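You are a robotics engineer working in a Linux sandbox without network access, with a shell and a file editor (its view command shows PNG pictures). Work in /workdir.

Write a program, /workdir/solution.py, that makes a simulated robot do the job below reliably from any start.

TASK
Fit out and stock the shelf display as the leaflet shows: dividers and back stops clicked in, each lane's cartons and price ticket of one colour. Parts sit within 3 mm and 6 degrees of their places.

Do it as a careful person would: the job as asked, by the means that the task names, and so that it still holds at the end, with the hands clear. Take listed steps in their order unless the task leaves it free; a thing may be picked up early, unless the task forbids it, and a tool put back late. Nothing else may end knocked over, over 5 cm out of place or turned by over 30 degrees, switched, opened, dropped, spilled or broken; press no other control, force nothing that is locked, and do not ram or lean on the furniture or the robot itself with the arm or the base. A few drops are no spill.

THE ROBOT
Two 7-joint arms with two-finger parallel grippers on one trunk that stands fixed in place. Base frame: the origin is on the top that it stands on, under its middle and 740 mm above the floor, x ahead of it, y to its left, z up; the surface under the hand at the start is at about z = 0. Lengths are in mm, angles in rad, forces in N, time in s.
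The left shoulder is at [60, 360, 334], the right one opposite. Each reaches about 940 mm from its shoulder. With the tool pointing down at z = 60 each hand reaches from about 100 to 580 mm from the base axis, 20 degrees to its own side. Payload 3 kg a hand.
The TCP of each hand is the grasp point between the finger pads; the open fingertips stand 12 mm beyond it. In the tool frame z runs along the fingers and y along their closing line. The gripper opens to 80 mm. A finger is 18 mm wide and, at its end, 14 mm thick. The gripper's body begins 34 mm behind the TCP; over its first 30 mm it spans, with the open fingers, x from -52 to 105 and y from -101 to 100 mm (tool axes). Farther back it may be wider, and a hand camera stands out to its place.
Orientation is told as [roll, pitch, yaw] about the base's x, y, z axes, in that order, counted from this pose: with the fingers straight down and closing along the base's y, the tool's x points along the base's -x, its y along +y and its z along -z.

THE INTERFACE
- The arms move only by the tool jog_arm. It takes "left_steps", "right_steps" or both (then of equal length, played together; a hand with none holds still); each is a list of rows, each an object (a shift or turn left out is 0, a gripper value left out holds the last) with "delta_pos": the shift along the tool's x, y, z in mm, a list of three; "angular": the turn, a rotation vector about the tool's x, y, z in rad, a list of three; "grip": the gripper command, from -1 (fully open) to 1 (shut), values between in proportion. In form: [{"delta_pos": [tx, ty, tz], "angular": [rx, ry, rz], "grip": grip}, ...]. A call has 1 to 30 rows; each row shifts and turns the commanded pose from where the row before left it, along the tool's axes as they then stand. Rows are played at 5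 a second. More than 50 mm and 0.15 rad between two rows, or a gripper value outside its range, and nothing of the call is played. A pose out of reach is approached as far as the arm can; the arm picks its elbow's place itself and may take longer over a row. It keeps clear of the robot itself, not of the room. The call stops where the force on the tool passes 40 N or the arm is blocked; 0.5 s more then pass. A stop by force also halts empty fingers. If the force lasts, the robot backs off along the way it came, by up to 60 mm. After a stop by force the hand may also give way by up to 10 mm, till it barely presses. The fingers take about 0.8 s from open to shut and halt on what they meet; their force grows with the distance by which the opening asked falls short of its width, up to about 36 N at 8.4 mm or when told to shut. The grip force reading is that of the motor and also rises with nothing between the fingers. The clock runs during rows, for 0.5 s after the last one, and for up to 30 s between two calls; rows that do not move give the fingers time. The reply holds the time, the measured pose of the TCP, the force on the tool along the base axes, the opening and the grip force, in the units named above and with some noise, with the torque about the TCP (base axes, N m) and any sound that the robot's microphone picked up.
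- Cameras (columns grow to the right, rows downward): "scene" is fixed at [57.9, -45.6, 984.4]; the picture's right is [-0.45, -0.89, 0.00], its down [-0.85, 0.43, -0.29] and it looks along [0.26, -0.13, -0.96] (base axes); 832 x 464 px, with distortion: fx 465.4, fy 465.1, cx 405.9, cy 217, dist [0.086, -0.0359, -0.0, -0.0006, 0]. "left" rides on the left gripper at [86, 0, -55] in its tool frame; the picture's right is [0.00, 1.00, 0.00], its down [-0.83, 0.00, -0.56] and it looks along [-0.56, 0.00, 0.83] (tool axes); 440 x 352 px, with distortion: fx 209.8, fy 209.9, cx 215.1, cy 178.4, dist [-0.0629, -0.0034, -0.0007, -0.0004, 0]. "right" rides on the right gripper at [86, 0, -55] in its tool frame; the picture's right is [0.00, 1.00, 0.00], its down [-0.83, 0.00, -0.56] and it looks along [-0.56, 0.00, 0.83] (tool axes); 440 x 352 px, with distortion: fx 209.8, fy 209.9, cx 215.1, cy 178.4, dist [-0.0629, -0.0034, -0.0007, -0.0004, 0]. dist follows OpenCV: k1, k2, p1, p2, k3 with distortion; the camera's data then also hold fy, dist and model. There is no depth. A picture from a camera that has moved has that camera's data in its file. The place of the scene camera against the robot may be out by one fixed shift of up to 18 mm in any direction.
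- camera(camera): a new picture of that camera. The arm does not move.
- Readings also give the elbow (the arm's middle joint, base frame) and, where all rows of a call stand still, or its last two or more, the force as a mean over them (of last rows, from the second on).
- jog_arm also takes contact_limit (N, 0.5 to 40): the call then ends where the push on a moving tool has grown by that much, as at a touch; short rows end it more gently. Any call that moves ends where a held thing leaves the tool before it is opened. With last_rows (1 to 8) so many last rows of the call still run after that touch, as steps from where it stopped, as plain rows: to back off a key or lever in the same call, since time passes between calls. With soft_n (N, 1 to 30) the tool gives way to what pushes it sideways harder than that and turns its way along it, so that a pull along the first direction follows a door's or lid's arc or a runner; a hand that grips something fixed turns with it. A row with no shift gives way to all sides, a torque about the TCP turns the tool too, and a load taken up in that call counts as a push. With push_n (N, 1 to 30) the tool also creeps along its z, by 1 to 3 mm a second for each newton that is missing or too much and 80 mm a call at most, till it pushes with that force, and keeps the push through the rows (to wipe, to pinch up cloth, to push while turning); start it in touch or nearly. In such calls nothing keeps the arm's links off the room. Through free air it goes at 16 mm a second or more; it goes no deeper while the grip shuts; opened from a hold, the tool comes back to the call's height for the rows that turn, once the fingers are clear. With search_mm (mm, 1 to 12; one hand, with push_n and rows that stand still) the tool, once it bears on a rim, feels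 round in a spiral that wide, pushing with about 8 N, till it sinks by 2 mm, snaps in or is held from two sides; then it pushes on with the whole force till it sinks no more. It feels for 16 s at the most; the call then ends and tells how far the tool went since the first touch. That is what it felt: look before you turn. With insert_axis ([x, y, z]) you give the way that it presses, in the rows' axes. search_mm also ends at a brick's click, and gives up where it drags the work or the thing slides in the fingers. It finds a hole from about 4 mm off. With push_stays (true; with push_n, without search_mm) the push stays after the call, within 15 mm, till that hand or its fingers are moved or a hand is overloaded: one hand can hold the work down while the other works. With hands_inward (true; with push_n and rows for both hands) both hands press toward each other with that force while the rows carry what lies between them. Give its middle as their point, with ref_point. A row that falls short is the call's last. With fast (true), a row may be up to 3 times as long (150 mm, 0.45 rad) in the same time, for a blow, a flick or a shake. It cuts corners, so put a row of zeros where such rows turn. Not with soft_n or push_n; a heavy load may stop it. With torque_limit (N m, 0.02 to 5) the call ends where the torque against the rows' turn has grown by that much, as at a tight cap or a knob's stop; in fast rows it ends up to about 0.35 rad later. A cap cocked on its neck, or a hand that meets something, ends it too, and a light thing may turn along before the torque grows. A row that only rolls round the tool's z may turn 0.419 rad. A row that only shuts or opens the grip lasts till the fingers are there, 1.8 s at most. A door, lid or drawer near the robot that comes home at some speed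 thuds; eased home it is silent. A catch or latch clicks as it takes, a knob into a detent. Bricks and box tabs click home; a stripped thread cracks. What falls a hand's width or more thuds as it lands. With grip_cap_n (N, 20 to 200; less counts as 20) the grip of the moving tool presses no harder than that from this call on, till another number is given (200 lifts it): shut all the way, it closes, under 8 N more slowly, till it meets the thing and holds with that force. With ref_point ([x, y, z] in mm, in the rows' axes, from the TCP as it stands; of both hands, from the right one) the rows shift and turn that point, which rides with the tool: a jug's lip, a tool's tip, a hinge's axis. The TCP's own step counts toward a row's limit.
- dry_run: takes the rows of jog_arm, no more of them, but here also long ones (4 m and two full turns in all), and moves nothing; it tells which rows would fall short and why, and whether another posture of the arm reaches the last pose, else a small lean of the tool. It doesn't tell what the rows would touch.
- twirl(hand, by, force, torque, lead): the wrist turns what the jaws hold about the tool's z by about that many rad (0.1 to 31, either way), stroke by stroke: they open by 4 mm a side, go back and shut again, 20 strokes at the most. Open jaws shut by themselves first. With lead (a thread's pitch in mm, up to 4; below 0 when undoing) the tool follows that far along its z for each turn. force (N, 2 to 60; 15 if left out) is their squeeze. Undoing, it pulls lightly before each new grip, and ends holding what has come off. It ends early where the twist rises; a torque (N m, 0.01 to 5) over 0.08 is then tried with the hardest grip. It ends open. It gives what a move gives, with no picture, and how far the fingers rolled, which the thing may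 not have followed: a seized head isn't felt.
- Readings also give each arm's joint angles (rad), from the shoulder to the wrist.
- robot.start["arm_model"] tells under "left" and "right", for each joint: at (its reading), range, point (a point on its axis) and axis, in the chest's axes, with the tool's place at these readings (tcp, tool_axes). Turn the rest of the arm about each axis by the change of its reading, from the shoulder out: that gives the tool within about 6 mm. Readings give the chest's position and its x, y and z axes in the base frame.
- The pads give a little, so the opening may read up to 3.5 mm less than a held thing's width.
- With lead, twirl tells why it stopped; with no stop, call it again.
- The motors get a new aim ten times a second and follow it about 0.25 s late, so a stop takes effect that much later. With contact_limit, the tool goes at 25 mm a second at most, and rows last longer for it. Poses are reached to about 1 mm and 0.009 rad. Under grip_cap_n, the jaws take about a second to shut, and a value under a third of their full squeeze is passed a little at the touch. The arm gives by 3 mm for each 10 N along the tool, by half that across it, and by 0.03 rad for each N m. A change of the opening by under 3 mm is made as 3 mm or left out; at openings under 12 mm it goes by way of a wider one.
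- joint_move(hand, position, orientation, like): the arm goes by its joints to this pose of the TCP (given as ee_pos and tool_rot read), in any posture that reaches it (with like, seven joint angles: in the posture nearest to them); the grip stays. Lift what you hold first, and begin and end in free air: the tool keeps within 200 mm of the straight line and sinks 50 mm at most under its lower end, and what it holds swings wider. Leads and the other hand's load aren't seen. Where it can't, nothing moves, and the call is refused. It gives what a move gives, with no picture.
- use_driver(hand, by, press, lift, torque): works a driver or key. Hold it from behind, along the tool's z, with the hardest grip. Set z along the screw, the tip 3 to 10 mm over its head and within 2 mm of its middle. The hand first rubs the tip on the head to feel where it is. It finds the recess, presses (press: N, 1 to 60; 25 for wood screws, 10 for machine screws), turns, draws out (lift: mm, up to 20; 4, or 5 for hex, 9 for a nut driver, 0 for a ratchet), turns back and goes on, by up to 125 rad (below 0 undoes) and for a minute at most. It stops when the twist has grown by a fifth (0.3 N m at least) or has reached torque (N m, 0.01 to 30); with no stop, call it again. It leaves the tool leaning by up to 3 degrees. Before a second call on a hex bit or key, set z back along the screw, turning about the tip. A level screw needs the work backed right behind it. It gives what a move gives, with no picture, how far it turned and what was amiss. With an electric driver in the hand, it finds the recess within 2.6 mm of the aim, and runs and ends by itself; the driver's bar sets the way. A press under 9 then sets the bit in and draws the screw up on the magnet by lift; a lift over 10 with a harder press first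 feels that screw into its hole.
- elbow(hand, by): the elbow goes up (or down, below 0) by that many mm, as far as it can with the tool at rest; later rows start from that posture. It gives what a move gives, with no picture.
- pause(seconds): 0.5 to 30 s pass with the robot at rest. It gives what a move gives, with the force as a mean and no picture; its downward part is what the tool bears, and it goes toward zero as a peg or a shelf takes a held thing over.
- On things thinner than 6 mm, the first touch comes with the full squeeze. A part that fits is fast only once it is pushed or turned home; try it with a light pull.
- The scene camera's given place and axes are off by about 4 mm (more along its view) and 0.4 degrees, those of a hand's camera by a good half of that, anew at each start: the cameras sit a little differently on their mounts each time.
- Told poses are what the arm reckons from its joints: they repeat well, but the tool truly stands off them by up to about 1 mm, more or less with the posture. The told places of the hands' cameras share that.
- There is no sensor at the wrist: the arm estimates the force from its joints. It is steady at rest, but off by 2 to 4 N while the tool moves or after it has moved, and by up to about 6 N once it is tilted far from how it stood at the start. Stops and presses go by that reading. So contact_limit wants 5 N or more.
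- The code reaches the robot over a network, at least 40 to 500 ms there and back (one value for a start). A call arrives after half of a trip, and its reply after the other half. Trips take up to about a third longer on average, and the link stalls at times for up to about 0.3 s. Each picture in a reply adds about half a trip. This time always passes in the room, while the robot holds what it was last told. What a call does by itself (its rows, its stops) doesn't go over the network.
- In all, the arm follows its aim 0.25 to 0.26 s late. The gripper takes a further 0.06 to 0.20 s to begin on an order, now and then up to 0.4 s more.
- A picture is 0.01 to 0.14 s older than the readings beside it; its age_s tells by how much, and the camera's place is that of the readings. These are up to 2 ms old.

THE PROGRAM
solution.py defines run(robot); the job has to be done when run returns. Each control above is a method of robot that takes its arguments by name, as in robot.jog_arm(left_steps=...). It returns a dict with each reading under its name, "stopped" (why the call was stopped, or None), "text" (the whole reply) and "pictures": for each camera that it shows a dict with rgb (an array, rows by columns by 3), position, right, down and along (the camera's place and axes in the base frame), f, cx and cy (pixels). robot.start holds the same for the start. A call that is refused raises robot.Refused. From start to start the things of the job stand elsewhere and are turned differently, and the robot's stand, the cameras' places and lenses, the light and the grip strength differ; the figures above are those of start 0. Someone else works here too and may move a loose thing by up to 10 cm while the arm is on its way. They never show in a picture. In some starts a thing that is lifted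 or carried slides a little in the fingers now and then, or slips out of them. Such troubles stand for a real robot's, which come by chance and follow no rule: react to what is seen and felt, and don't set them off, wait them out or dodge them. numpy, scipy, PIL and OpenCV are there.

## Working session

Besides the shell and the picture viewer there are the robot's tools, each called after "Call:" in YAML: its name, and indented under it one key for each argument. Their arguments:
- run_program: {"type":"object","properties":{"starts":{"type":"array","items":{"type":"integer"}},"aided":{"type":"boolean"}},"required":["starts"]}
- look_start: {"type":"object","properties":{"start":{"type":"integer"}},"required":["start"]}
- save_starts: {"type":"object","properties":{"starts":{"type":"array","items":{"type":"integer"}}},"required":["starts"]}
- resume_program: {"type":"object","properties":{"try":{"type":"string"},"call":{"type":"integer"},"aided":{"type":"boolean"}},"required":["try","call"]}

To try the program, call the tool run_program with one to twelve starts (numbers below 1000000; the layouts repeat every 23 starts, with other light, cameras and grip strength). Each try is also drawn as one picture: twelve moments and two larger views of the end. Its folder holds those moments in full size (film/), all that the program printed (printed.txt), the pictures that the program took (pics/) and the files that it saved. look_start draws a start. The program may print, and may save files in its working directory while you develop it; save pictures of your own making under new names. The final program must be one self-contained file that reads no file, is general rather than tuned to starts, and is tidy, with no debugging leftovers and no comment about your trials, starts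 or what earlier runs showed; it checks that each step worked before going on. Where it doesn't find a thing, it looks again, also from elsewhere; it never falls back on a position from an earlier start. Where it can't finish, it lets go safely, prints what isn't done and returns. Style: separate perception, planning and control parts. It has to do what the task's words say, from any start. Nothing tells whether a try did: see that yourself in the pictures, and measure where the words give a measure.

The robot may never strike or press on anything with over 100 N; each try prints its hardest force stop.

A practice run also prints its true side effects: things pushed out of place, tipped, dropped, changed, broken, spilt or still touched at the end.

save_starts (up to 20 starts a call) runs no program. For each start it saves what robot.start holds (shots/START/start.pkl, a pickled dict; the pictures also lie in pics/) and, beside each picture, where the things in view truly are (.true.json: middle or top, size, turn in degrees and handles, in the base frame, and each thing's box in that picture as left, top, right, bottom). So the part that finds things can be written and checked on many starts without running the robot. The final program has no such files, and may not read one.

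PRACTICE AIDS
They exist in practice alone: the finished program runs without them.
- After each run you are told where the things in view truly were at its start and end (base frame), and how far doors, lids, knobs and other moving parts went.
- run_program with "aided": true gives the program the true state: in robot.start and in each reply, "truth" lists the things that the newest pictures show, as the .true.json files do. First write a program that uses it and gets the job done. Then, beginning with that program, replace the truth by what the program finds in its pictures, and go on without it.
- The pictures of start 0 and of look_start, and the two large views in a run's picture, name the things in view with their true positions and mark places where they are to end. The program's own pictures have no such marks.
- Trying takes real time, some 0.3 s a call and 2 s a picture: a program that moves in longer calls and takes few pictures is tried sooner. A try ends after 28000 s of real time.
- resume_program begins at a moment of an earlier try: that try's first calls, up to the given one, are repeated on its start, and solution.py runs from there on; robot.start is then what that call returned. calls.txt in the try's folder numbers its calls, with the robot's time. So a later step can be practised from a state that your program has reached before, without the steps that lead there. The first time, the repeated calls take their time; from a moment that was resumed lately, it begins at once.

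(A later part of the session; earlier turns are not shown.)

```bash
cd /workdir; for s in 53 52 55; do echo "== $s"; dev/sb.sh 43 $s 45; done; python3 dev/acc.py 043
```

```text
== 53

166 ! left hand was stopped on its way down
166 ! back stop slipped out of the fingers
179 = back stop [339 -75 7 -90 0] 
211 CARRY back stop [296 -316 25 -172 90] HO
267 ! back stop did not go home
271 ! back stop needs another way down
289 ! back stop did not go home
294 ! back stop needs another way down
374 CARRY back stop [594 -572 17 -90 90] HO
687 ! blue carton needs another way down
807 ! blue ticket slipped out of the fingers
824 = blue ticket [229 -434 8 92 12] T [0 -0 0] 0 14/13
943 ! orange ticket is not seen to stand as it was put
962 = orange ticket [214 -141 6 90 12] unseated T [0 0 0] -0 9/13
981 ! orange ticket needs another way down
996 ! orange ticket is not seen to stand as it was put
1009 = divider [304 -174 7 -90 0] T [-0 66 0] 0 0/0
1009 = divider [304 -240 7 -90 0] T [-0 132 0] 0 0/0
1009 = back stop [338 -207 7 -90 0] 
1009 = fence [240 -207 7 90 0] T [-0 -0 0] -1 0/0
1009 = green carton [301 -207 7 -90 0] T [1 1 0] 1 0/0
1009 = green carton [264 -207 7 -90 0] T [1 0 0] 0 0/0
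1009 = green ticket [216 -207 7 90 0] T [-0 -0 0] 0 0/0
== 52

42 ! right arm was stopped (right hand): the held thing left the tool
42 ! divider slipped out of the fingers
51 = divider [304 -41 7 -89 0] T [1 0 1] -1 1/0
95 ! divider slipped out of the fingers
107 = divider [234 183 8 -92 0] T [1 -0 0] 0 0/0
155 ! divider slipped out of the fingers
166 = divider [236 183 8 -92 0] T [0 -0 0] 0 0/0
490 ! left arm was stopped (left hand): the held thing left the tool
490 ! green carton slipped out of the fingers
502 = green carton [439 -330 17 -130 90] T [-0 0 -0] -0 90/90
583 CARRY green carton [439 -330 17 -130 90] HO
713 SEARCH []
808 ! orange ticket needs another grasp x2
824 ! orange ticket slipped out of the fingers
840 = orange ticket [225 -466 8 -87 12] T [0 -0 0] 0 14/13
860 ! right arm was stopped (right hand): the held thing left the tool
860 ! orange ticket slipped out of the fingers
875 = orange ticket [306 -462 13 -47 95] T [-0 0 2] -0 83/95
875 CARRY orange ticket [306 -462 13 -47 95] HO
961 ! header slipped out of the fingers
970 = header [390 154 8 -92 0] T [-0 -0 0] 0 0/0
1009 SEARCH []
== 55

211 ! back stop needs another grasp
221 = back stop [216 -516 8 -74 0] 
253 CARRY back stop [252 -691 25 -156 90] HO
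292 ! back stop needs another way down
428 = orange carton [341 -536 2 27 0] T [0 1 -2] 0 0/0
537 = fence [302 -304 13 -85 13] unseated T [-1 1 -0] 0 15/13
607 = green ticket [104 -547 8 -76 0] T [3 5 0] 0 0/0
607 = blue ticket [122 -620 8 -76 0] T [3 5 0] 0 0/0
607 = orange ticket [140 -693 8 -76 0] T [3 5 0] 1 0/0
607 = fence [296 -310 7 -84 0] unseated T [-2 0 0] -0 5/0
627 ! fence needs another way down
706 ! green carton slipped out of the fingers
715 = green ticket [110 -541 8 -76 0] T [-2 -0 0] -0 0/0
715 = blue ticket [128 -614 8 -76 0] T [-2 -0 0] 0 0/0
715 = orange ticket [146 -687 8 -76 0] T [-2 -0 0] 1 0/0
715 = green carton [471 -507 0 -143 0] T [0 -0 0] 2 0/0
769 ! orange carton needs another way down
826 = green ticket [106 -547 8 -76 0] T [1 5 0] 1 0/0
826 = blue ticket [122 -620 8 -76 0] T [3 5 0] 1 0/0
826 = orange ticket [139 -693 8 -77 0] T [4 5 0] 1 0/0
831 ! blue ticket needs another grasp
887 ! green ticket needs another way down
966 ! right arm is too cramped to get down with the orange ticket
968 ! right arm finds no free way
1012 ! right arm is too cramped to get down with the orange ticket x2
1057 ! right arm finds no free way
1100 ! right arm is too cramped to get down with the orange ticket
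1106 ! orange ticket needs another way down
1145 ! right arm is too cramped to get down with the orange ticket x4
1377 = green ticket [283 -377 7 93 0] unseated T [-2 0 0] 1 0/0
043 50 19 []
043 51 15 []
043 52 15 [('header', 19, [-1.0, 2.0, 0.5], 0, 3)]
043 53 17 []
043 54 17 []
043 55 17 [('carton', 11, [1.9, -1.4, 0.0], 0, 0)]
043 56 17 []
043 65 16 [('header', 19, [0.0, 2.0, 0.5], 0, 3)]
043 66 18 []
043 69 16 []
divider 0.0 33 [-0.04 -0.17  0.    0.    0.  ] [0.34 0.41 0.   0.   0.  ]
back stop 34.0 5 [ 0.06 -0.11  0.    0.2   0.  ] [0.33 0.3  0.   0.4  0.  ]
fence -64.0 30 [ 0.09 -0.03  0.   -0.07  0.  ] [0.42 0.5  0.   0.25 0.  ]
carton -2.5 30 [0.21 0.2  0.   0.1  0.  ] [0.66 0.73 0.   0.4  0.  ]
carton -39.5 29 [0.22 0.1  0.   0.   0.  ] [0.56 0.83 0.   0.37 0.  ]
ticket -88.0 30 [ 0.09  0.07  0.   -0.1   0.  ] [0.5 0.4 0.  0.3 0. ]
header 86.0 10 [0.07 0.22 0.5  0.   0.8 ] [0.48 1.02 0.   0.   1.25]
```

```bash
cd /workdir; grep -n "passed its limit" runs/043_start53/trace.txt | sed -E 's/ +/ /g; s/\(the readings.*//; s/the force on the tool passed its limit//' | cut -c1-170; W=190 dev/tx.sh 43 53 250 270 "review" | sed -E 's/\(the readings.*//; s/; the commanded.*//'
```

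```text
120: 259 620.0 ins [-5.3 -0.3 1.5] [-7.9 2.2 22.1] {'push_n': 10, 'search_mm': 3} row 4 (right hand):  at 43 N 
122: 261 623.1 ins [-1.9 0.2 1.9] [-0.7 -0.7 0.1] {'push_n': 18} row 2 (right hand):  at 47 N 
123: 262 624.3 ins [-2.1 0.5 2. ] [-0.5 -0.7 0.3] {'push_n': 28} row 2 (right hand):  at 67 N 
124: 263 625.5 ins [-2.3 0.5 2. ] [-2.7 -1.5 2.9] {'push_n': 30.0} row 2 (right hand):  at 51 N 
126: 265 629.0 ins [-1.6 0. 2. ] [-1. 0.8 1.4] {'push_n': 30.0} row 2 (right hand):  at 56 N 
141: 283 664.6 ins [ 0.3 -0.2 5.6] [-1.9 -1.5 1.6] {'push_n': 10, 'search_mm': 3} row 3 (right hand):  at 54 N 
142: 284 665.9 ins [0.2 0.3 4.8] [-0.7 0.5 1.3] {'push_n': 18, 'search_mm': 3} row 3 (right hand):  at 85 N 
143: 285 667.3 ins [ 0.7 -0.2 4.6] [-2.7 0.1 0.8] {'push_n': 28, 'search_mm': 3} row 2 (right hand):  at 47 N 
144: 286 669.2 ins [ 0.5 -0.7 4.6] [-2.5 -1. 0.7] {'push_n': 30.0, 'search_mm': 3} row 3 (right hand):  at 76 N 
145: 287 672.1 ins [-0.7 -0.4 3.8] [-1.4 2.4 3.1] {'push_n': 30.0, 'search_mm': 3} row 3 (right hand):  at 92 N 
 251 601.9 held [-0.1 0.1 0.1 0 -0.2 -0.1] [0.52, 0.4, 0.3, 0.51] 
 251 601.9 base [-0.3 0.5 -0.3 0 0 -0.1] m0.66 n1312
 254 611.8 held [0.1 0 0.1 0.2 -0 -0.] [0.3, 0.33, 0.21, 0.32] 
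 254 611.8 base [-0 -0.3 0.2 0 0 -0.] m0.66 n657
 257 616.9 ins [0.4 -0.1 7.1] [-0.6 0.6 -0.2] 
 258 618.5 ins [0.8 -0.6 5.6] [-1.1 -0.7 0.3] row 3 (right hand): touch 
 259 620.0 ins [-5.3 -0.3 1.5] [-7.9 2.2 22.1] {'push_n': 10, 'search_mm': 3} row 4 (right hand): the force on the tool passed its limit at 43 N 
 260 621.9 ins [0.5 -0.4 2.6] [-4 -1.5 15.4] row 2 (right hand): touch 
 261 623.1 ins [-1.9 0.2 1.9] [-0.7 -0.7 0.1] {'push_n': 18} row 2 (right hand): the force on the tool passed its limit at 47 N 
 262 624.3 ins [-2.1 0.5 2.] [-0.5 -0.7 0.3] {'push_n': 28} row 2 (right hand): the force on the tool passed its limit at 67 N 
 263 625.5 ins [-2.3 0.5 2.] [-2.7 -1.5 2.9] {'push_n': 30.0} row 2 (right hand): the force on the tool passed its limit at 51 N 
 264 627.3 ins [-0.6 -0.2 2.2] [-2.1 1 0.4] row 1 (right hand): touch 
 265 629.0 ins [-1.6 0 2.] [-1 0.8 1.4] {'push_n': 30.0} row 2 (right hand): the force on the tool passed its limit at 56 N 
 266 630.3 ins [-0.7 -0.3 2.] [-0.6 0.4 1.3] 
 267 631.4 ins [-0.7 -0.2 2.] [0 2.3 -0.7] row 1 (right hand): touch 
 267 631.4 SETBACK the back stop did not go home
 269 637.8 RELEAVE [338.3 -207 7 -90.2 0.] right c3.6 w4 o18.0 tip[0 -15 42.] lean0 n2 h140 q[1.1 -0.7 -0.7 2.9 -0.6 0.9 -0.6]
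```

```bash
cd /workdir; W=190 dev/tx.sh 43 53 211 211 "review" | tail -3; W=190 dev/tx.sh 43 53 270 345 "review\|held\| base\|locate" | sed -E 's/\(the readings.*//; s/; the commanded.*//' | grep -v "passed its"; python3 - <<'E'
exec(open('dev/load.py').read())
L=log((43,53))
for e in L:
    if 250<=e[0]<=268 or 278<=e[0]<=288:
        r=e[3]
        if 'right_ee_pos' in r: print(e[0],e[1][:4],np.array(r['right_ee_pos']),np.array(r['right_tool_rot']),np.array(r['right_joint angles']),np.array(r['right_elbow']).round())
print(L[259][3]['text'][:900] if L[259][0]==259 else [e for e in L if e[0]==259][0][3].get('text'))
E
sed -n 1,144p src/b_robot.py
```

```text
 211 507.6 CARRY back stop [296 -316.7 25 -172.8 90.] -> [338.3 -207.3 7 -90.1 0.] seat HANDOVER cost 9.7
 take left c0.8 w36 o43.0 tip[0 4 3.] lean15 n2 h140 q[0.5 0.7 0.8 1.7 -0.6 0.7 -3.]
 leave right c3.5 w4 o18.0 tip[0 -15 42.] lean0 n2 h140 q[1.1 -0.8 -0.7 2.9 -0.6 0.9 -0.6]
 271 639.5 SETBACK the back stop needs another way down
 271 639.5 RELEAVE [338.6 -207 7 -90.2 0.] right c2.8 w4 o18.0 tip[-2 -15 42.] lean11 n2 h140 q[-0.3 -0.9 0.8 2.9 0.9 1.1 -1.8]
 281 661.6 ins [0 -0.7 7.4] [-1.6 0.1 0.9] 
 282 663.2 ins [0 -0.6 5.3] [-1.2 0.1 0.9] row 3 (right hand): touch 
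 288 673.7 ins [-0.7 0.1 3.8] [-1.6 1.1 -0.8] row 1 (right hand): touch 
 289 675.8 SETBACK the back stop did not go home
 291 681.3 RELEAVE [337.9 -207.1 7 -90.3 0.] right c2.8 w4 o18.0 tip[-2 -15 42.] lean11 n2 h140 q[-0.3 -0.9 0.8 2.9 0.9 1.1 -1.8]
 294 684.1 SETBACK the back stop needs another way down
 294 684.1 RELEAVE [430 13 0 -90 0.] right c0.5 w4 o18.0 tip[-5 -15 43.] lean20 n2 h140 q[-0 -0 0.8 2.4 0.6 0.5 -1.2]
 303 703.5 ins [-0.1 0.1 1.7] [-1 0.3 0.] 
 304 705.2 ins [0.3 0.5 0.6] [-0.9 0.4 0.4] row 4 (right hand): touch 
 308 713.4 CARRY back stop [430 13 0 -90 0.] -> [338.8 -207.1 7 -90.3 0.] seat cost 1.0
 take left c0.6 w4 o18.0 tip[0 -15 42.] lean0 n2 h140 q[0.5 -0 0.3 2.4 0 0.8 -0.8]
 leave left c0.3 w4 o18.0 tip[0 -15 42.] lean0 n2 h140 q[0.8 0.4 0.3 1.9 -0.1 0.9 -0.3]
 320 753.0 shut 3.5 22.9 [-0.6 2.1 0.6] 
 331 778.7 ins [0 0.2 7.3] [0.2 1.7 -1.1] 
 332 780.4 ins [0.2 0.7 6.3] [0.3 2.1 0.7] row 4 (left hand): touch 
 334 797.4 ins [-2.2 0.3 1.5] [0.5 6.9 2.7] 
 335 800.3 ins [0.4 0.2 0.3] [-3.1 7.6 16.1] {'push_n': 18} 
 336 803.4 ins [-0.2 0.5 -0.9] [-5.8 14.8 26.8] {'push_n': 28} ['heard: snap']
 342 814.4 CARRY back stop [181.6 -570 17 96.9 90.] -> [594 -572 17 -90 90.] rest cost 14.3
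 take right c2.3 w36 o50.0 tip[0 -4 3.] lean30 n2 h140 q[-0.4 -0.5 -0.4 2.9 -0.6 1.2 -0.5]
 leave right c1.1 w36 o50.0 tip[0 -4 3.] lean30 n2 h140 q[0.4 0.2 -0.8 2.3 1.2 0.3 1.7]
250 join [ 322.7 -207.7  226.2] [-0.    0.01  1.57] [ 1.09 -0.74 -0.65  2.93 -0.55  0.92 -0.64] [  27. -530.  611.]
252 jog_ [ 323.3 -207.7   82.6] [0.   0.01 1.56] [ 1.35 -0.07 -0.92  3.   -0.31  0.19 -0.83] [ 130. -346.  653.]
253 jog_ [ 323.5 -208.    77.8] [0.   0.01 1.56] [ 1.4  -0.03 -0.94  3.   -0.2   0.16 -0.9 ] [ 132. -333.  651.]
255 jog_ [ 323.  -207.9   76.7] [0.   0.01 1.56] [ 1.42 -0.02 -0.94  3.   -0.16  0.16 -0.92] [ 132. -330.  651.]
256 jog_ [ 323.9 -206.4   71.6] [0.01 0.   1.56] [ 1.47  0.02 -0.91  3.    0.12  0.14 -1.12] [ 130. -310.  649.]
257 jog_ [ 323.3 -207.7   68.4] [0.   0.   1.56] [ 1.46  0.04 -0.85  3.    0.25  0.12 -1.21] [ 129. -299.  647.]
258 jog_ [ 322.8 -208.1   66.9] [0.   0.   1.56] [ 1.53  0.07 -0.88  2.99  0.39  0.13 -1.3 ] [ 127. -290.  646.]
259 jog_ [ 323.1 -202.    62.8] [0.   0.02 1.56] [ 1.51  0.1  -0.83  2.96  0.44  0.14 -1.31] [ 126. -276.  643.]
260 jog_ [ 323.  -207.8   63.9] [ 0.   -0.    1.56] [ 1.42  0.08 -0.74  2.97  0.53  0.12 -1.41] [ 128. -282.  644.]
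261 jog_ [ 323.6 -205.4   63.2] [0.01 0.01 1.56] [ 1.47  0.09 -0.79  2.97  0.47  0.14 -1.35] [ 127. -279.  643.]
262 jog_ [ 323.9 -205.2   63.3] [0.01 0.02 1.56] [ 1.48  0.09 -0.8   2.97  0.46  0.14 -1.34] [ 127. -279.  643.]
263 jog_ [ 323.9 -205.    63.3] [0.01 0.02 1.56] [ 1.48  0.1  -0.81  2.97  0.45  0.14 -1.34] [ 127. -279.  643.]
264 jog_ [ 323.2 -206.7   63.5] [0.01 0.01 1.56] [ 1.45  0.09 -0.78  2.97  0.48  0.13 -1.37] [ 128. -281.  644.]
265 jog_ [ 323.4 -205.7   63.3] [0.01 0.01 1.56] [ 1.46  0.09 -0.79  2.97  0.46  0.14 -1.35] [ 128. -280.  643.]
266 jog_ [ 323.1 -206.6   63.3] [0.01 0.01 1.56] [ 1.46  0.09 -0.79  2.97  0.46  0.13 -1.35] [ 128. -281.  644.]
267 jog_ [ 323.2 -206.6   63.3] [0.01 0.02 1.56] [ 1.47  0.09 -0.81  2.97  0.44  0.14 -1.34] [ 128. -281.  644.]
268 jog_ [ 323.4 -206.8   75.2] [0.01 0.01 1.56] [ 1.63 -0.02 -1.14  3.   -0.13  0.17 -0.94] [ 133. -327.  651.]
279 jog_ [ 322.9 -207.    75.2] [ 0.01 -0.18  1.56] [-0.37  0.02  1.04  2.95  1.06  0.15 -1.94] [ 131. -311.  649.]
280 jog_ [ 323.6 -207.2   71.5] [ 0.02 -0.18  1.56] [-0.38  0.05  1.03  2.95  1.03  0.13 -1.93] [ 141. -316.  647.]
281 jog_ [ 322.5 -207.    68.3] [ 0.02 -0.18  1.56] [-0.37  0.08  1.03  2.95  1.03  0.09 -1.93] [ 150. -319.  645.]
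282 jog_ [ 322.6 -207.    66.2] [ 0.02 -0.18  1.56] [-0.37  0.1   1.02  2.95  1.02  0.08 -1.93] [ 156. -321.  644.]
283 jog_ [ 323.  -207.3   66.5] [ 0.01 -0.18  1.56] [-0.36  0.1   1.02  2.95  1.02  0.07 -1.93] [ 155. -321.  644.]
284 jog_ [ 323.5 -207.2   65.7] [ 0.01 -0.18  1.56] [-0.37  0.11  1.02  2.95  1.02  0.07 -1.93] [ 158. -322.  643.]
285 jog_ [ 323.  -207.7   65.5] [ 0.01 -0.18  1.56] [-0.36  0.11  1.02  2.95  1.01  0.07 -1.92] [ 157. -322.  643.]
286 jog_ [ 322.5 -207.5   65.5] [ 0.02 -0.18  1.56] [-0.36  0.11  1.01  2.95  1.    0.07 -1.91] [ 157. -322.  644.]
287 jog_ [ 322.8 -206.3   64.7] [ 0.01 -0.18  1.56] [-0.35  0.12  1.01  2.95  0.99  0.06 -1.91] [ 159. -322.  643.]
288 jog_ [ 323.3 -206.3   64.7] [ 0.01 -0.18  1.57] [-0.35  0.12  1.    2.95  0.99  0.06 -1.91] [ 160. -323.  643.]
t: 620.0
left_ee_pos: [382.3, 360.0, 770.7]
left_tool_rot: [-0.005, -0.841, 0.005]
left_force: [-3.2, -0.1, 3.0]
left_mean force: [-2.8, 0.05, 2.65]
left_torque: [-0.02, 0.1, 0.16]
left_finger_gap: 50.4
left_gripper_force: 0.1
left_joint angles: [-0.003, -0.897, 0.002, 1.998, 0.005, 1.199, 0.0]
left_elbow: [-134.9, 359.0, 596.0]
right_ee_pos: [323.1, -202.0, 62.8]
right_tool_rot: [0.002, 0.024, 1.564]
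right_force: [-7.9, 2.2, 22.1]
right_mean force: [-6.34, 1.64, 16.63]
right_torque: [-0.36, -0.13, 0.0]
right_finger_gap: 3.8
right_gripper_force: 23.1
right_joint angles: [1.511, 0.103, -0.826, 2.965, 0.438, 0.138, -1.309]
right_elbow: [125.9, -276.0, 643.1]
right joints allow a turn about the tool's z of: [4.014, -2.618]
the right tool went since the first touch: [0.3, 3.3, -1.1]
chest position: [-0.1, -0.1, 333.9]
chest axes: [[1.0, 0.0, 0.0002], [0.0, 1.0, -0.0002], [-0.0002, 0.0002, 1.0]]
stops so far: 1, the hardest at 43 N
stopped in row 4 (right hand): the force on the tool passed its limit at 43 N (the readings are from after the stop); the commanded pose is now the measured one


# =============================================================================
# THE ROBOT'S BODY: kinematics and shape
# =============================================================================

HANDS = ("left", "right")
SHOULDER = {"left": np.array([60.0, 360.0, 334.0]), "right": np.array([60.0, -360.0, 334.0])}
JOINT_SIGN = {"left": np.array([-1.0, 1, -1, 1, -1, 1, -1]), "right": np.ones(7)}
MIRROR = {"left": np.array([1.0, -1, 1]), "right": np.ones(3)}
JOINT_LOW = np.array([-2.862, -1.728, -2.862, 0.105, -2.862, -0.576, -3.648])
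JOINT_HIGH = np.array([2.862, 1.728, 2.862, 3.037, 2.862, 2.7, 2.077])
UPPER_ARM = np.array([82.5, 0.0, 316.0])
FOREARM = np.array([-82.5, 0.0, 384.0])
WRIST_TO_TCP = np.array([-88.0, 0.0, 207.0])
FULL_OPENING = 80.0
FINGER_REACH = 12.0

# Spheres (x, y, z, radius) that wrap the right arm's links, in the frames of link_frames().
LINK_SPHERES = [
    [(0, 0, -300, 76), (0, 0, -240, 66), (-70, 30, -290, 72), (-70, -30, -290, 72)],
    [(0, -74, 0, 58), (0, -30, -10, 60), (0, -30, -65, 58), (0, -8, -120, 58), (0, 0, -170, 58)],
    [(0, 74, 0, 58), (0, 30, 10, 60), (0, 30, 65, 58), (0, 8, 120, 58), (0, 0, 170, 58)],
    [(0, 0, 216, 58), (20, 10, 260, 58), (82, 60, 316, 54), (70, 20, 305, 56)],
    [(0, -20, 0, 56), (0, -60, 0, 54), (-45, -25, 35, 58), (-82, 0, 75, 58), (-82, 0, 120, 58)],
    [(0, 0, -220, 58), (0, 45, -180, 52), (0, 78, -135, 42), (0, 88, -95, 42), (0, 85, -50, 45), (0, 78, 0, 54)],
    [(0, 0, 0, 56), (-45, 0, 0, 54), (-88, 0, -42, 52), (-88, 0, 0, 50), (-88, 0, 40, 50)],
    [(0, 0, -130, 50), (0, 68, -125, 36), (0, -68, -125, 36)]
    + [(0, y, z, 38) for y in (-72, -24, 24, 72) for z in (-90, -60)]
    + [(55, 0, -95, 25), (86, 0, -62, 26), (0, 40, -12, 26), (0, -40, -12, 26)],
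]
SPHERE_LINK = np.concatenate([[link] * len(spheres) for link, spheres in enumerate(LINK_SPHERES)])
SPHERES = np.concatenate(LINK_SPHERES).astype(float)
HAND_LINK = 7
TRUNK = (Boxes.spanning((-70, 77, -30, 30, 0, 106), (-45, 45, -45, 45, 0, 118))
         + Boxes.spanning((-30, 30, -25, 25, 0, 1200)).at(pose((0, 0, 100), rot_y(-0.22))))

# The robot keeps its hands off its trunk, and out of a drum round each arm's foot.
FOOT_ROOM = TRUNK + Boxes.joined(
    Boxes.spanning((-101, 101, -20, 20, 0, 150)).at(flat_pose(*SHOULDER[hand][:2], k * np.pi / 8))
    for hand in HANDS for k in range(8))

PALM = Boxes.spanning((-23, 23, -103, 103, -50, -34), (-31, 31, -103, 103, -112, -50), (-53, -30, -19, 19, -81, -43),
                      (74, 108, -14, 14, -81, -48), (28, 80, -8, 8, -100, -68), (-48, 48, -92, 92, -160, -112))


# A finger's lengths from its tip on: half its width, its near and far side from the pad's face, and its span along z.
FINGER = ((9, 0, 14.5, (9, 12)), (9, 0, 15.8, (4.5, 9)), (9, 0, 17.5, (-3, 4.5)), (9.5, 6, 19.3, (-9, -3)),
          (10, 10, 24, (-16, -9)), (11, 4, 28, (-34, -16)))
PAD_POINTS = grid_of(np.arange(-8.5, 9), [0.0], np.arange(-2.5, 12))  # one to a square mm


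def finger_boxes(opening):
    inner = opening / 2
    return Boxes.spanning(*[(-half, half, side * (inner + near), side * (inner + far), *span) for side in (-1, 1)
                            for half, near, far, span in FINGER])


def hand_boxes(opening):
    return PALM + finger_boxes(opening)


def link_frames(hand, joints):
    """(origin, axes) of the foot and the seven links, for one posture or an array of them."""
    q = np.asarray(joints, float) * JOINT_SIGN[hand]
    shoulder = np.broadcast_to(SHOULDER[hand], q.shape[:-1] + (3,))
    r1 = rot_z(q[..., 0])
    r2 = r1 @ rot_y(q[..., 1])
    r3 = r2 @ rot_z(q[..., 2])
    r4 = r3 @ rot_y(q[..., 3])
    r5 = r4 @ rot_z(q[..., 4])
    r6 = r5 @ rot_y(q[..., 5])
    elbow = shoulder + r3 @ UPPER_ARM
    wrist = elbow + r4 @ FOREARM
    return [(shoulder, rot_z(0 * q[..., 0])), (shoulder, r1), (shoulder, r2), (shoulder, r3), (elbow, r4),
            (wrist, r5), (wrist, r6), (wrist + r6 @ WRIST_TO_TCP, r6 @ rot_z(q[..., 6]))]


def tool_pose(hand, joints):
    return pose(*link_frames(hand, joints)[HAND_LINK])


def sphere_places(hand, joints, load=None):
    """Middles of the arm's spheres, followed by those of the load (given in the tool's frame)."""
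    frames = link_frames(hand, joints)
    local = [SPHERES[SPHERE_LINK == link, :3] * MIRROR[hand] for link in range(len(frames))]
    if load is not None:
        local[HAND_LINK] = np.vstack([local[HAND_LINK], load[:, :3]])
    return np.concatenate([origin[..., None, :] + points @ np.swapaxes(axes, -1, -2)
                           for (origin, axes), points in zip(frames, local)], -2)


def postures(hand, tool, count=72, margin=0.06):
    """All postures that reach the tool pose, sampled along the last joint."""
    sign = JOINT_SIGN[hand]
    q7 = np.linspace(JOINT_LOW[6] + margin + 1e-6, JOINT_HIGH[6] - margin - 1e-6, count) * sign[6]
    r6 = tool[:3, :3] @ rot_z(-q7)
    wrist = tool[:3, 3] - SHOULDER[hand] - r6 @ WRIST_TO_TCP
    upper, fore = np.linalg.norm(UPPER_ARM), np.linalg.norm(FOREARM)
    cosine = ((wrist ** 2).sum(1) - upper ** 2 - fore ** 2) / (2 * upper * fore)
    q4 = np.arccos(np.clip(cosine, -1, 1)) + np.arcsin(UPPER_ARM[0] / upper) - np.arcsin(FOREARM[0] / fore)
    from_forearm = -(FOREARM + rot_y(-q4) @ UPPER_ARM)
    from_wrist = -np.einsum("nji,nj->ni", r6, wrist)
    ratio = from_forearm[:, 2] / np.hypot(from_wrist[:, 0], from_wrist[:, 2])
    possible = (cosine < 0.985) & (np.abs(ratio) < 1)
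    found = []
    for wrist_side in (1, -1):
        q6 = wrap(wrist_side * np.arccos(np.clip(ratio, -1, 1)) - np.arctan2(from_wrist[:, 0], from_wrist[:, 2]))
        turned = np.einsum("nij,nj->ni", rot_y(q6), from_wrist)
        q5 = wrap(np.arctan2(from_forearm[:, 1], from_forearm[:, 0]) - np.arctan2(turned[:, 1], turned[:, 0]))
        r3 = r6 @ rot_y(-q6) @ rot_z(-q5) @ rot_y(-q4)
        for side in (1, -1):
            q1 = np.arctan2(side * r3[:, 1, 2], side * r3[:, 0, 2])
            q2 = side * np.arccos(np.clip(r3[:, 2, 2], -1, 1))
            q3 = np.arctan2(side * r3[:, 2, 1], -side * r3[:, 2, 0])
            q = np.stack([q1, q2, q3, q4, q5, q6, q7], 1) * sign
            found.append(q[possible & (limit_margin(q) >= margin)])
    return np.vstack(found)


def limit_margin(joints):
    return np.minimum(joints - JOINT_LOW, JOINT_HIGH - joints).min(-1)


def jacobian(hand, frames):
    """Tool shift (in units of 300 mm) and turn for each joint's turn: shape (..., 6, 7)."""
    levers = np.stack([frames[HAND_LINK][0] - origin for origin, _ in frames[1:]], -1) / 300.0
    axes = np.stack([axes[..., :, 1 if k % 2 else 2] for k, (_, axes) in enumerate(frames[1:])], -1) * JOINT_SIGN[hand]
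    return np.concatenate([np.cross(axes, levers, axis=-2), axes], -2)


def follow(hand, joints, tool, rounds=6):
    """The postures that reach a nearby tool pose with the least change, and whether they do."""
    joints = np.array(joints, float)
    for _ in range(rounds + 1):
        frames = link_frames(hand, joints)
        place, axes = frames[HAND_LINK]
        error = np.concatenate([(tool[:3, 3] - place) / 300.0, axial(tool[:3, :3] @ np.swapaxes(axes, -1, -2))], -1)
        if np.abs(error).max() < 1e-3:
            break
        jac = jacobian(hand, frames)
        square = jac @ np.swapaxes(jac, -1, -2) + 1e-4 * np.eye(6)
        joints += np.clip((np.swapaxes(jac, -1, -2) @ np.linalg.solve(square, error[..., None]))[..., 0], -0.4, 0.4)
    return joints, np.abs(error).max(-1) < 3e-3
```

```bash
cd /workdir; sed -n 90,161p src/f_motion.py; cat > /tmp/t4.py <<'E'
exec(open('dev/load.py').read())
def own(h,q):
    pl=sphere_places(h,np.array(q)); out={}
    for a,b in SELF_PAIRS:
        i,j=np.nonzero(np.outer(SPHERE_LINK==a,SPHERE_LINK==b))
        out[a,b]=round(float((np.linalg.norm(pl[i]-pl[j],axis=1)-SPHERES[i,3]-SPHERES[j,3]).min()))
    return sorted(out.items(),key=lambda x:x[1])[:3]
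for run,cs in (((43,53),(252,255,257,258,259,260,262,268,281,282,284,287)),((42,42),(346,348,349,350))):
    L={e[0]:e for e in log(run)}
    for c in cs:
        q=np.array(L[c][3]['right_joint angles']); s=np.linalg.svd(jacobian('right',link_frames('right',q)),compute_uv=False)[-1]
        print(run,c,own('right',q),round(s,3))
E
python3 /tmp/t4.py
```

```text
        for turn in range(500):
            mine, theirs = trees[turn % 2], trees[1 - turn % 2]
            aim = start + rng.random() * (goal - start) + rng.normal(size=7) * (0.35 + turn / 400)
            aim = np.clip(aim, JOINT_LOW + 0.08, JOINT_HIGH - 0.08)
            k = nearest(mine, aim)
            step = aim - mine[k][0]
            node = mine[k][0] + step * min(1.0, 450 / np.linalg.norm(step * JOINT_SWEEP))
            if not free(mine[k][0], node):
                continue
            mine.append((node, k))
            k = nearest(theirs, node)
            if free(node, theirs[k][0]):
                chain = trail(mine, len(mine) - 1) + trail(theirs, k)[::-1]
                return chain[::-1] if turn % 2 else chain
        return None

    def viewing_postures(self, camera, mount):
        """Postures that give the hand's camera a pose without the arm itself standing in its view, and their costs."""
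        joints, cost = self.rated_postures([camera @ inverse(mount)], margin=15)
        arm = (0 < SPHERE_LINK) & (SPHERE_LINK < HAND_LINK - 1)
        sight = free_sight(camera[:3, 3], camera[:3, 2], sphere_places(self.hand, joints)[:, arm], SPHERES[arm, 3] + 10)
        good = (cost < 4) & np.isinf(sight)
        return joints[good], cost[good]

    def rated_postures(self, tools, near_work=False, margin=8.0, start=None):
        """Postures at the last tool pose, and their costs, in which the arm has followed all the poses; best first."""
        joints = postures(self.hand, tools[0]) if start is None else start
        joints = joints[np.abs(joints[:, 2]) < 1.6]
        cost = np.zeros(len(joints))
        for k, tool in enumerate(tools):
            if k and len(joints):
                joints, reached = follow(self.hand, joints, tool)
                keep = reached & (limit_margin(joints) > 0.04) & (np.abs(joints[:, 2]) < 1.7)
                joints, cost = joints[keep], cost[keep]
            if not len(joints):
                break
            room = self.clearance(joints, near_work)
            cost = np.maximum(cost, posture_cost(self.hand, joints) + 3 * np.exp(-np.maximum(room, 0) / 20))
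            joints, cost = joints[room > margin], cost[room > margin]
        order = np.argsort(cost)
        return joints[order], cost[order]


def spheres_round(boxes):
    """Small spheres (x, y, z, radius) spread over the boxes."""
    points = [middle + grid_of(*[np.linspace(-h, h, int(h / 22) + 2) if h > 5 else [0.0] for h in half]) @ axes.T
              for middle, half, axes in zip(boxes.middle, boxes.half, boxes.axes)]
    return np.pad(np.vstack(points), ((0, 0), (0, 1)), constant_values=9.0)


def other_hand(hand):
    return HANDS[1 - HANDS.index(hand)]


def posture_cost(hand, joints):
    """Low for an upright elbow, far from joint limits and from stretched or singular postures."""
    agility = np.linalg.svd(jacobian(hand, link_frames(hand, joints)), compute_uv=False)[:, -1]
    return (0.25 * joints[:, 2] ** 2 + 0.12 * joints[:, 4] ** 2 + 0.1 * joints[:, 0] ** 2
            + 3 * np.exp(-limit_margin(joints) / 0.12) + 4 * np.exp(-agility / 0.07))


def camera_pose(eye, heading, tilt):
    """A camera that looks down, tilted toward a heading, with the fingers on that side."""
    return pose(eye, rot_z(heading) @ rot_y(-tilt) @ np.array([[0.0, 1, 0], [1, 0, 0], [0, 0, -1]]))


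def cameras_round(point, distance, heading):
    """Camera poses that show a point clear of the fingers, those that face it along the heading first."""
    for stretch, swing in ((1, 0), (1.15, 0.8), (1.15, -0.8), (1.45, 0)):
        for turn, tilt in itertools.product((0, 0.35, -0.35, 0.7, -0.7), (0.55, 0.35, 0.8)):
            back = rot_z(heading + turn) @ rot_y(-tilt + 0.1) @ Z
            yield camera_pose(point + stretch * distance * back, heading + turn + swing, tilt)
(43, 53) 252 [((1, 6), 59), ((2, 5), 71), ((1, 5), 75)] 0.094
(43, 53) 255 [((1, 6), 57), ((2, 5), 71), ((1, 5), 84)] 0.062
(43, 53) 257 [((1, 6), 65), ((2, 5), 72), ((1, 5), 102)] 0.042
(43, 53) 258 [((1, 6), 65), ((2, 5), 73), ((1, 5), 102)] 0.044
(43, 53) 259 [((1, 6), 76), ((2, 5), 77), ((1, 5), 108)] 0.061
(43, 53) 260 [((2, 5), 75), ((1, 6), 78), ((1, 5), 110)] 0.055
(43, 53) 262 [((2, 5), 76), ((1, 6), 77), ((1, 5), 109)] 0.059
(43, 53) 268 [((1, 6), 50), ((2, 5), 72), ((1, 5), 74)] 0.044
(43, 53) 281 [((2, 6), 69), ((2, 5), 79), ((2, 7), 135)] 0.119
(43, 53) 282 [((2, 6), 70), ((2, 5), 79), ((1, 6), 136)] 0.116
(43, 53) 284 [((2, 6), 70), ((2, 5), 79), ((1, 6), 135)] 0.113
(43, 53) 287 [((2, 6), 71), ((2, 5), 79), ((1, 6), 135)] 0.111
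(42, 42) 346 [((0, 7), 68), ((1, 7), 85), ((2, 5), 100)] 0.073
(42, 42) 348 [((0, 7), 84), ((1, 7), 102), ((2, 5), 104)] 0.061
(42, 42) 349 [((0, 7), 87), ((1, 7), 104), ((2, 5), 105)] 0.058
(42, 42) 350 [((0, 7), 85), ((1, 7), 103), ((2, 5), 104)] 0.058
```

```bash
cd /workdir; cat > /tmp/t5.py <<'E'
exec(open('dev/load.py').read())
rows=[]
for d in sorted(glob.glob('runs/0[34]*_start*/log.pkl')):
    L=pickle.load(open(d,'rb')); prev=None
    for e in L:
        a,r=e[2],e[3]
        if e[1]=='jog_arm' and isinstance(r,dict) and 'left_ee_pos' in r:
            h='left' if 'left_steps' in a else 'right'; st=r.get('stopped') or ''
            if 'push_n' in a or 'passed its limit' in st:
                q=np.array(r[h+'_joint angles']); J=jacobian(h,link_frames(h,q))
                f=float(st.split('limit at ')[1].split()[0]) if 'passed its limit' in st else 0
                rows.append((d[5:-8],e[0],a.get('push_n',0),f,300*J[2],q,np.linalg.norm((np.array(r[h+'_ee_pos'])-SHOULDER[h])[:2])))
pickle.dump(rows,open('/tmp/push.pkl','wb'))
print(len(rows))
for r in rows:
    if r[3]: print(r[0],r[1],r[2],r[3],r[4].round(),round(np.linalg.norm(r[4])),r[5][[1,3,5]],round(r[6]))
ok=[r for r in rows if not r[3]]
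print('lowest levers without stop'); seen=set()
for r in sorted(ok,key=lambda r:np.linalg.norm(r[4])):
    if (r[0],r[1]//20) in seen: continue
    seen.add((r[0],r[1]//20)); print(r[0],r[1],r[2],r[4].round(),round(np.linalg.norm(r[4])),r[5][[1,3,5]],round(r[6]))
    if len(seen)>14: break
E
python3 /tmp/t5.py
```

```text
714
039_start38 93 0 40.0 [   0. -769.   77. -442.    1.  -87.    0.] 895 [1.19 0.99 0.98] 773
040_start35 49 0 62.0 [  -0.   69. -113.  120. -129.    9.   -0.] 221 [1.35 2.89 1.64] 136
042_start104 153 8.0 40.0 [   0. -447.   69. -267.   -0.  -87.    0.] 532 [0.44 2.43 0.31] 475
042_start104 177 8.0 40.0 [   0. -427.   96. -263.    0.  -87.    0.] 518 [0.46 2.41 0.34] 478
042_start42 348 0 65.0 [  -0. -250.   -3.  -60.   -0.  -90.    0.] 272 [ 0.34  2.77 -0.11] 251
043_start53 259 10 43.0 [   0. -173.  -26. -198.    1.  -86.    0.] 278 [0.1  2.96 0.14] 307
043_start53 261 18 47.0 [   0. -181.  -23. -199.    1.  -86.    0.] 284 [0.09 2.97 0.14] 306
043_start53 262 28 67.0 [   0. -180.  -23. -199.    1.  -86.    0.] 283 [0.09 2.97 0.14] 306
043_start53 263 30.0 51.0 [   0. -178.  -24. -198.    1.  -85.    0.] 281 [0.1  2.97 0.14] 306
043_start53 265 30.0 56.0 [   0. -181.  -23. -199.    1.  -86.    0.] 283 [0.09 2.97 0.14] 305
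043_start53 283 10 54.0 [   0. -192.   24. -202.  -12.  -71.   -0.] 289 [0.1  2.95 0.07] 304
043_start53 284 18 85.0 [   0. -191.   26. -200.  -12.  -71.   -0.] 287 [0.11 2.95 0.07] 305
043_start53 285 28 47.0 [   0. -192.   25. -200.  -12.  -72.   -0.] 288 [0.11 2.95 0.07] 304
043_start53 286 30.0 76.0 [   0. -193.   25. -201.  -12.  -72.   -0.] 289 [0.11 2.95 0.07] 304
043_start53 287 30.0 92.0 [   0. -194.   27. -200.  -12.  -72.   -0.] 289 [0.12 2.95 0.06] 304
lowest levers without stop
042_start43 279 30.0 [  -0.  -60. -134.  -27.  -31.   63.    0.] 164 [0.79 2.88 1.43] 198
042_start43 281 30.0 [  -0.  -62. -133.  -26.  -31.   64.    0.] 165 [0.79 2.88 1.43] 197
043_start66 251 30.0 [  -0.  -56. -140.  -18.  -34.   64.    0.] 168 [0.85 2.89 1.49] 195
032_start20 425 28 [  -0.  -57. -143.  -22.  -33.   64.    0.] 172 [0.85 2.88 1.49] 200
042_start43 418 28 [  -0.    1.  -96. -134.   -4.  -68.    0.] 178 [0.35 2.9  0.33] 284
032_start20 548 10 [  -0.   11. -107. -126.   -4.  -72.    0.] 181 [0.38 2.9  0.34] 285
032_start20 445 28 [  -0. -167.   12.  -72.    5.   67.    0.] 194 [0.12 2.96 0.74] 198
043_start50 54 18 [  -0.  -40. -185.   28.  -31.   64.   -0.] 204 [1.22 2.9  1.85] 202
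043_start55 406 10 [  0. -26. 181.   9.  81. -52.  -0.] 207 [ 0.84  2.6  -0.38] 244
039_start38 893 10 [  -0. -188.  -17.  -85.   -4.  -36.    0.] 210 [0.16 2.92 0.19] 217
036_start7 18 8.0 [  -0.   38. -202.   66.  -53.  -31.   -0.] 224 [0.95 2.75 0.87] 251
032_start20 517 18 [  -0. -186.  -12. -123.   -4.   29.   -0.] 225 [0.09 2.88 0.71] 230
043_start66 321 10 [  -0. -184.  -11. -128.   -4.   27.   -0.] 226 [0.07 2.89 0.7 ] 231
040_start4 53 18 [  -0. -205.   -5.  -73.    2.   69.   -0.] 228 [0.16 2.92 0.81] 208
042_start43 384 18 [  -0. -188.  -10. -127.   -4.   27.   -0.] 229 [0.08 2.89 0.7 ] 231
```

```bash
cd /workdir; cat > /tmp/t6.py <<'E'
exec(open('dev/load.py').read())
rows=pickle.load(open('/tmp/push.pkl','rb'))
ok=[r for r in rows if not r[3]]
for name,key in (('q6',lambda r:abs(r[5][5])),('q4',lambda r:-r[5][3]),('q2',lambda r:abs(r[5][1]))):
  seen=set(); print(name)
  for r in sorted(ok,key=key):
    if (r[0],r[1]//20) in seen: continue
    seen.add((r[0],r[1]//20)); print(r[0],r[1],r[2],r[5],round(r[6]))
    if len(seen)>5: break
L={e[0]:e for e in log((43,53))}
for c in (258,259,261,262,282,283,284,287,332,333,334):
    r=L[c][3]; h='right' if c<300 else 'left'; print(c,r['t'],r[h+'_force'],r.get(h+'_mean force'),r[h+'_torque'],r[h+'_finger_gap'],r[h+'_gripper_force'],np.round(L[c][2].get('insert_axis',0),2))
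E
python3 /tmp/t6.py
```

```text
q6
039_start30 198 18 [ 0.52  0.44  0.41  2.49 -0.2   0.03 -0.49] 507
039_start31 168 10 [ 0.    0.14  0.08  2.96 -0.29  0.03  0.31] 313
038_start45 272 10 [ 0.69  0.37  0.34  2.54  0.59  0.04 -1.16] 476
043_start54 194 10 [ 0.23  0.13 -0.02  2.96  0.15  0.04 -0.01] 313
042_start104 292 10 [ 1.18  0.41 -0.34  2.51 -0.65  0.05  1.31] 479
032_start7 176 28 [ 0.49  0.45  0.44  2.48 -0.19  0.05 -0.52] 505
q4
043_start54 194 10 [ 0.23  0.13 -0.02  2.96  0.15  0.04 -0.01] 313
032_start20 443 10 [-1.15  0.11  0.27  2.96  0.76  0.74  0.12] 199
039_start31 168 10 [ 0.    0.14  0.08  2.96 -0.29  0.03  0.31] 313
032_start5 471 10 [ 0.21  0.04  0.72  2.94 -0.43  0.43 -0.18] 275
038_start29 766 8 [ 1.21  0.25  0.15  2.93 -1.8   0.92  0.03] 264
038_start29 782 8 [ 1.18  0.25  0.18  2.93 -1.81  0.92  0.03] 264
q2
032_start5 471 10 [ 0.21  0.04  0.72  2.94 -0.43  0.43 -0.18] 275
042_start104 1102 8 [-0.28  0.04  0.6   2.68  0.1   0.42 -1.52] 416
041_start41 50 8 [ 1.2   0.05  0.15  2.59 -0.02  0.5  -3.36] 442
032_start14 797 8 [ 0.36 -0.06  0.67  2.79  0.1   0.39  1.13] 383
038_start24 268 10 [ 0.41  0.06  0.27  2.89  0.4   0.41 -2.83] 296
043_start66 362 10 [-0.22  0.06 -0.14  2.88 -0.12  0.46 -0.11] 290
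258 618.5 [-1.1, -0.7, 0.3] None [0.15, -0.05, 0.16] 3.5 22.7 0
259 620.0 [-7.9, 2.2, 22.1] [-6.34, 1.64, 16.63] [-0.36, -0.13, 0.0] 3.8 23.1 [-0. -0.  1.]
261 623.1 [-0.7, -0.7, 0.1] [-8.41, -1.72, 27.11] [0.19, -0.08, 0.18] 3.8 23.1 [-0.01 -0.    1.  ]
262 624.3 [-0.5, -0.7, 0.3] [-6.59, -5.16, 25.47] [0.22, -0.06, 0.13] 3.8 22.9 [-0.01 -0.01  1.  ]
282 663.2 [-1.2, 0.1, 0.9] None [0.02, -0.06, 0.17] 3.5 22.8 0
283 664.6 [-1.9, -1.5, 1.6] [-2.69, 0.45, 5.6] [0.23, -0.11, 0.2] 3.8 23.2 [ 0.18 -0.02  0.98]
284 665.9 [-0.7, 0.5, 1.3] [-3.53, 0.23, 8.26] [0.06, -0.06, 0.23] 3.8 22.9 [ 0.18 -0.01  0.98]
287 672.1 [-1.4, 2.4, 3.1] [-2.28, 1.05, 6.7] [0.16, -0.08, 0.48] 3.8 23.1 [ 0.18 -0.02  0.98]
332 780.4 [0.3, 2.1, 0.7] None [-0.31, 0.0, 0.02] 3.5 22.7 0
333 796.3 [-0.5, 1.9, 2.7] [-1.89, 1.77, 8.17] [-0.17, 0.1, -0.03] 3.5 22.7 [ 0.01 -0.    1.  ]
334 797.4 [0.5, 6.9, 2.7] None [-0.15, 0.12, -0.15] 3.5 23.2 0
```

```bash
cd /workdir; cat > /tmp/e1.py <<'E'
exec(open('dev/sub.py').read())
sub('h_rig.py','''            self.is_cramped = ("robot's body" in stopped or lag > 8 and "contact_limit" in limits
                               or lag > 2 and any("out of reach" in key for key in self.reply))''',
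'''            self.is_cramped = ("robot's body" in stopped or "passed its limit" in stopped and "push_n" in limits
                               or lag > 8 and "contact_limit" in limits
                               or lag > 2 and any("out of reach" in key for key in self.reply))''')
sub('k_handler.py','''            is_in |= self.rig.press(hand, force, **feeling) or is_down()
''','''            is_in |= self.rig.press(hand, force, **feeling) or is_down()
            if self.rig.is_cramped:
                return has_clicked() if clicks else is_down()
''')
E
python3 /tmp/e1.py; cat > /tmp/t3.py <<'E'
exec(open('dev/load.py').read()); exec(open('dev/plan.py').read())
R=Run((43,52)); W=R.place(713)
print([(p.name,P(p.pose)) for p in W.parts if p.kind is CARTON and not p.seat],[p.name for p in W.lost],W.right,W.ahead)
V=layout(6); print([(p.name,P(p.pose)) for p in V.parts if p.kind is CARTON and p.colour=='blue'],V.right)
W0=R.place(min(R.st)); print([(p.name,P(p.pose)) for p in W0.parts if p.kind is CARTON and p.colour=='blue'])
save([planview(W,sc=.45),planview(V,sc=.45)],2)
E
python3 /tmp/t3.py; W=150 dev/tx.sh 43 52 713 740 "review\| base\| rack\| tray" | head -20; grep -h "CARRY blue carton" -A2 runs/038_start29/trace.txt | sed -E 's/ +/ /g' | cut -c1-150
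```

```text
[('blue carton', array([  77.8, -534.1,    0. ,   35.4,    0. ]))] [] -692.0 744.0
[('blue carton', array([ 552.5, -403. ,    0. ,  111.2,    0. ])), ('blue carton', array([  78.4, -533.1,    0. ,   36.3,    0. ]))] -692.0
[('blue carton', array([  77.8, -534.1,    0. ,   35.4,    0. ])), ('blue carton', array([ 550.8, -402. ,    0. ,  110.7,    0. ]))]
 713 1489.2 SEARCH []
 721 1516.3 UPDATE 1 [78 -534 40.]
 721 1516.3 LOOK AGAIN [305 -140 0.] []
 732 1551.8 UPDATE 3 [305 -140 0.]
 732 1551.8 CARRY blue ticket [222.2 -391.3 8 -87.3 0.] -> [216.6 -74 7 90.1 0.] seat cost 4.7
 take left c2.4 w48 o58.0 tip[0 0 16.] lean14 n2 h140 q[0.9 1.1 0.9 1 -0.5 1.3 -1.6]
 leave left c1.1 w48 o62.0 tip[0 0 16.] lean14 n2 h140 q[1.6 -0.1 -0.3 2.5 -0.4 0.6 1.6]
 740 1579.6 locate5 blue ticket [222.2 -391.3] [-0.1 -0.4 0 0 0 0.2] m0.88 n132 t1.0 v1 | true [0.2 0.2 0.] dyaw 0 tilt 0/0
 740 1579.6 locate5 blue ticket [222.2 -391.3] [-0.1 -0.4 0 0 0 0.2] m0.88 n132 t1.0 v1 | true [0.2 0.2 0.] dyaw 0 tilt 0/0
 398 873.5 CARRY blue carton [ 550.9 -401.3 0. 110.1 0. ] -> [301.6 -74. 7. -89.8 0. ] seat cost 1.3
 take right c0.3 w50 o64.0 tip[ 0. 0. 54.] lean0 n2 h140 q[-0.1 -0. 0. 2.4 0. 0.8 -0.4]
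 leave right c0.9 w50 o64.0 tip[ 0. 0. 54.] lean0 n2 h140 q[ 0.8 -0.4 0.1 2.7 0.1 0.8 -2.3]
--
 595 1303.3 CARRY blue carton [ 77.3 -533.9 0. 34.2 0. ] -> [160. -2. 0. 124.2 0. ] rest cost 8.3
 take right c3.2 w34 o74.5 tip[-4. 7. 50.] lean60 n3 h140 q[-0.8 -0.4 0.1 2.8 -0.4 1.5 0. ]
 leave right c0.5 w34 o74.5 tip[-4. 7. 50.] lean60 n2 h140 q[ 0.5 0.4 0.8 2. -0.1 1.9 0.3]
--
 625 1384.8 CARRY blue carton [160. -2. 0. 124.2 0. ] -> [264.6 -74. 7. -89.7 0. ] seat cost 5.1
 take left c1.6 w50 o64.0 tip[ 0. -9. 75.] lean0 n2 h140 q[ 0.7 -0.5 0.6 2.7 0.4 0.9 -1.6]
 leave left c2.0 w50 o52.4 tip[ 0. -9. 75.] lean0 n2 h140 q[ 0.7 -0.1 0.4 2.4 0.1 0.9 1.1]
```

View /tmp/v.png

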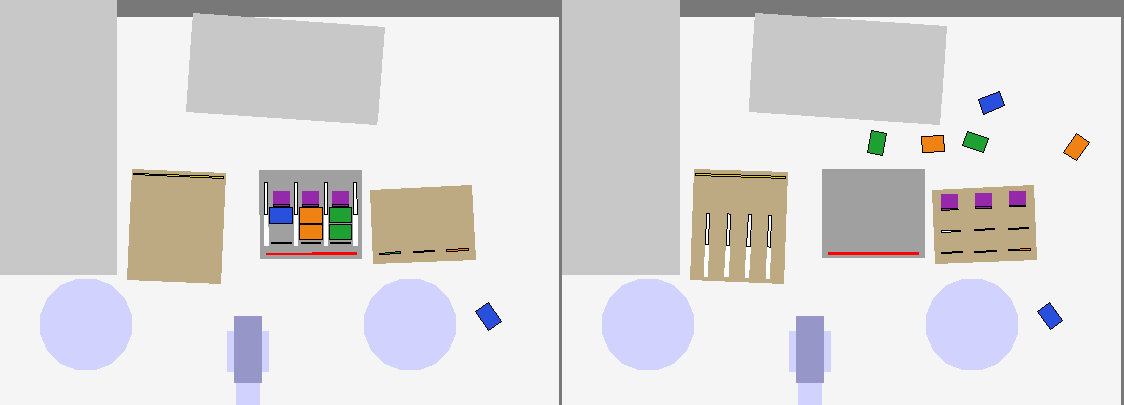

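```bash
cd /workdir; cat > /tmp/t3.py <<'E'
exec(open('dev/load.py').read())
R=Run((43,52)); W=R.place(713)
p=[p for p in W.parts if p.kind is CARTON and not p.seat][0]; S=Station(W,p,p.pose); t=time.time()
for axis,width,nm in ((X,50,'X'),(Y,34,'Y')):
  for skew in (-30,-26,-22,-18,-14,-10,0,10,14,18,22,26,30):
    out=[]
    for lean in both_ways(25,35,45,50,55,58,60,62):
      for depth in (0,4,8):
        tip=54*Z+depth*np.sign(lean)*np.cross(Z,axis)
        for g in pinches(CARTON,axis,width,[tip],[lean],2,skew=np.radians(skew),firm=False):
            if S.least_cost('right',g,True)<99:
                a=S.access('right',g); out.append('%d/%d:%s'%(lean,depth,'%.1f'%a.cost if a else '-'))
    if out: print(nm,skew,' '.join(out))
print(time.time()-t, len(skew_grasps(CARTON)))
E
python3 /tmp/t3.py
```

```text
X 18 35/8:- 35/8:-
X 22 35/0:- 35/0:- 35/4:- 35/4:- 35/8:- 35/8:-
X 26 35/0:- 35/0:- 35/4:- 35/4:- 35/8:- 45/8:5.3 45/8:5.4
X 30 35/0:- 35/0:- 35/4:- 45/0:4.7 45/0:- 45/4:4.6 45/4:- 45/8:4.8 45/8:- 50/0:4.8 50/0:4.2 50/4:4.2 50/4:4.2 50/8:4.7 50/8:4.1 55/8:4.1
7.690500259399414 1056
```

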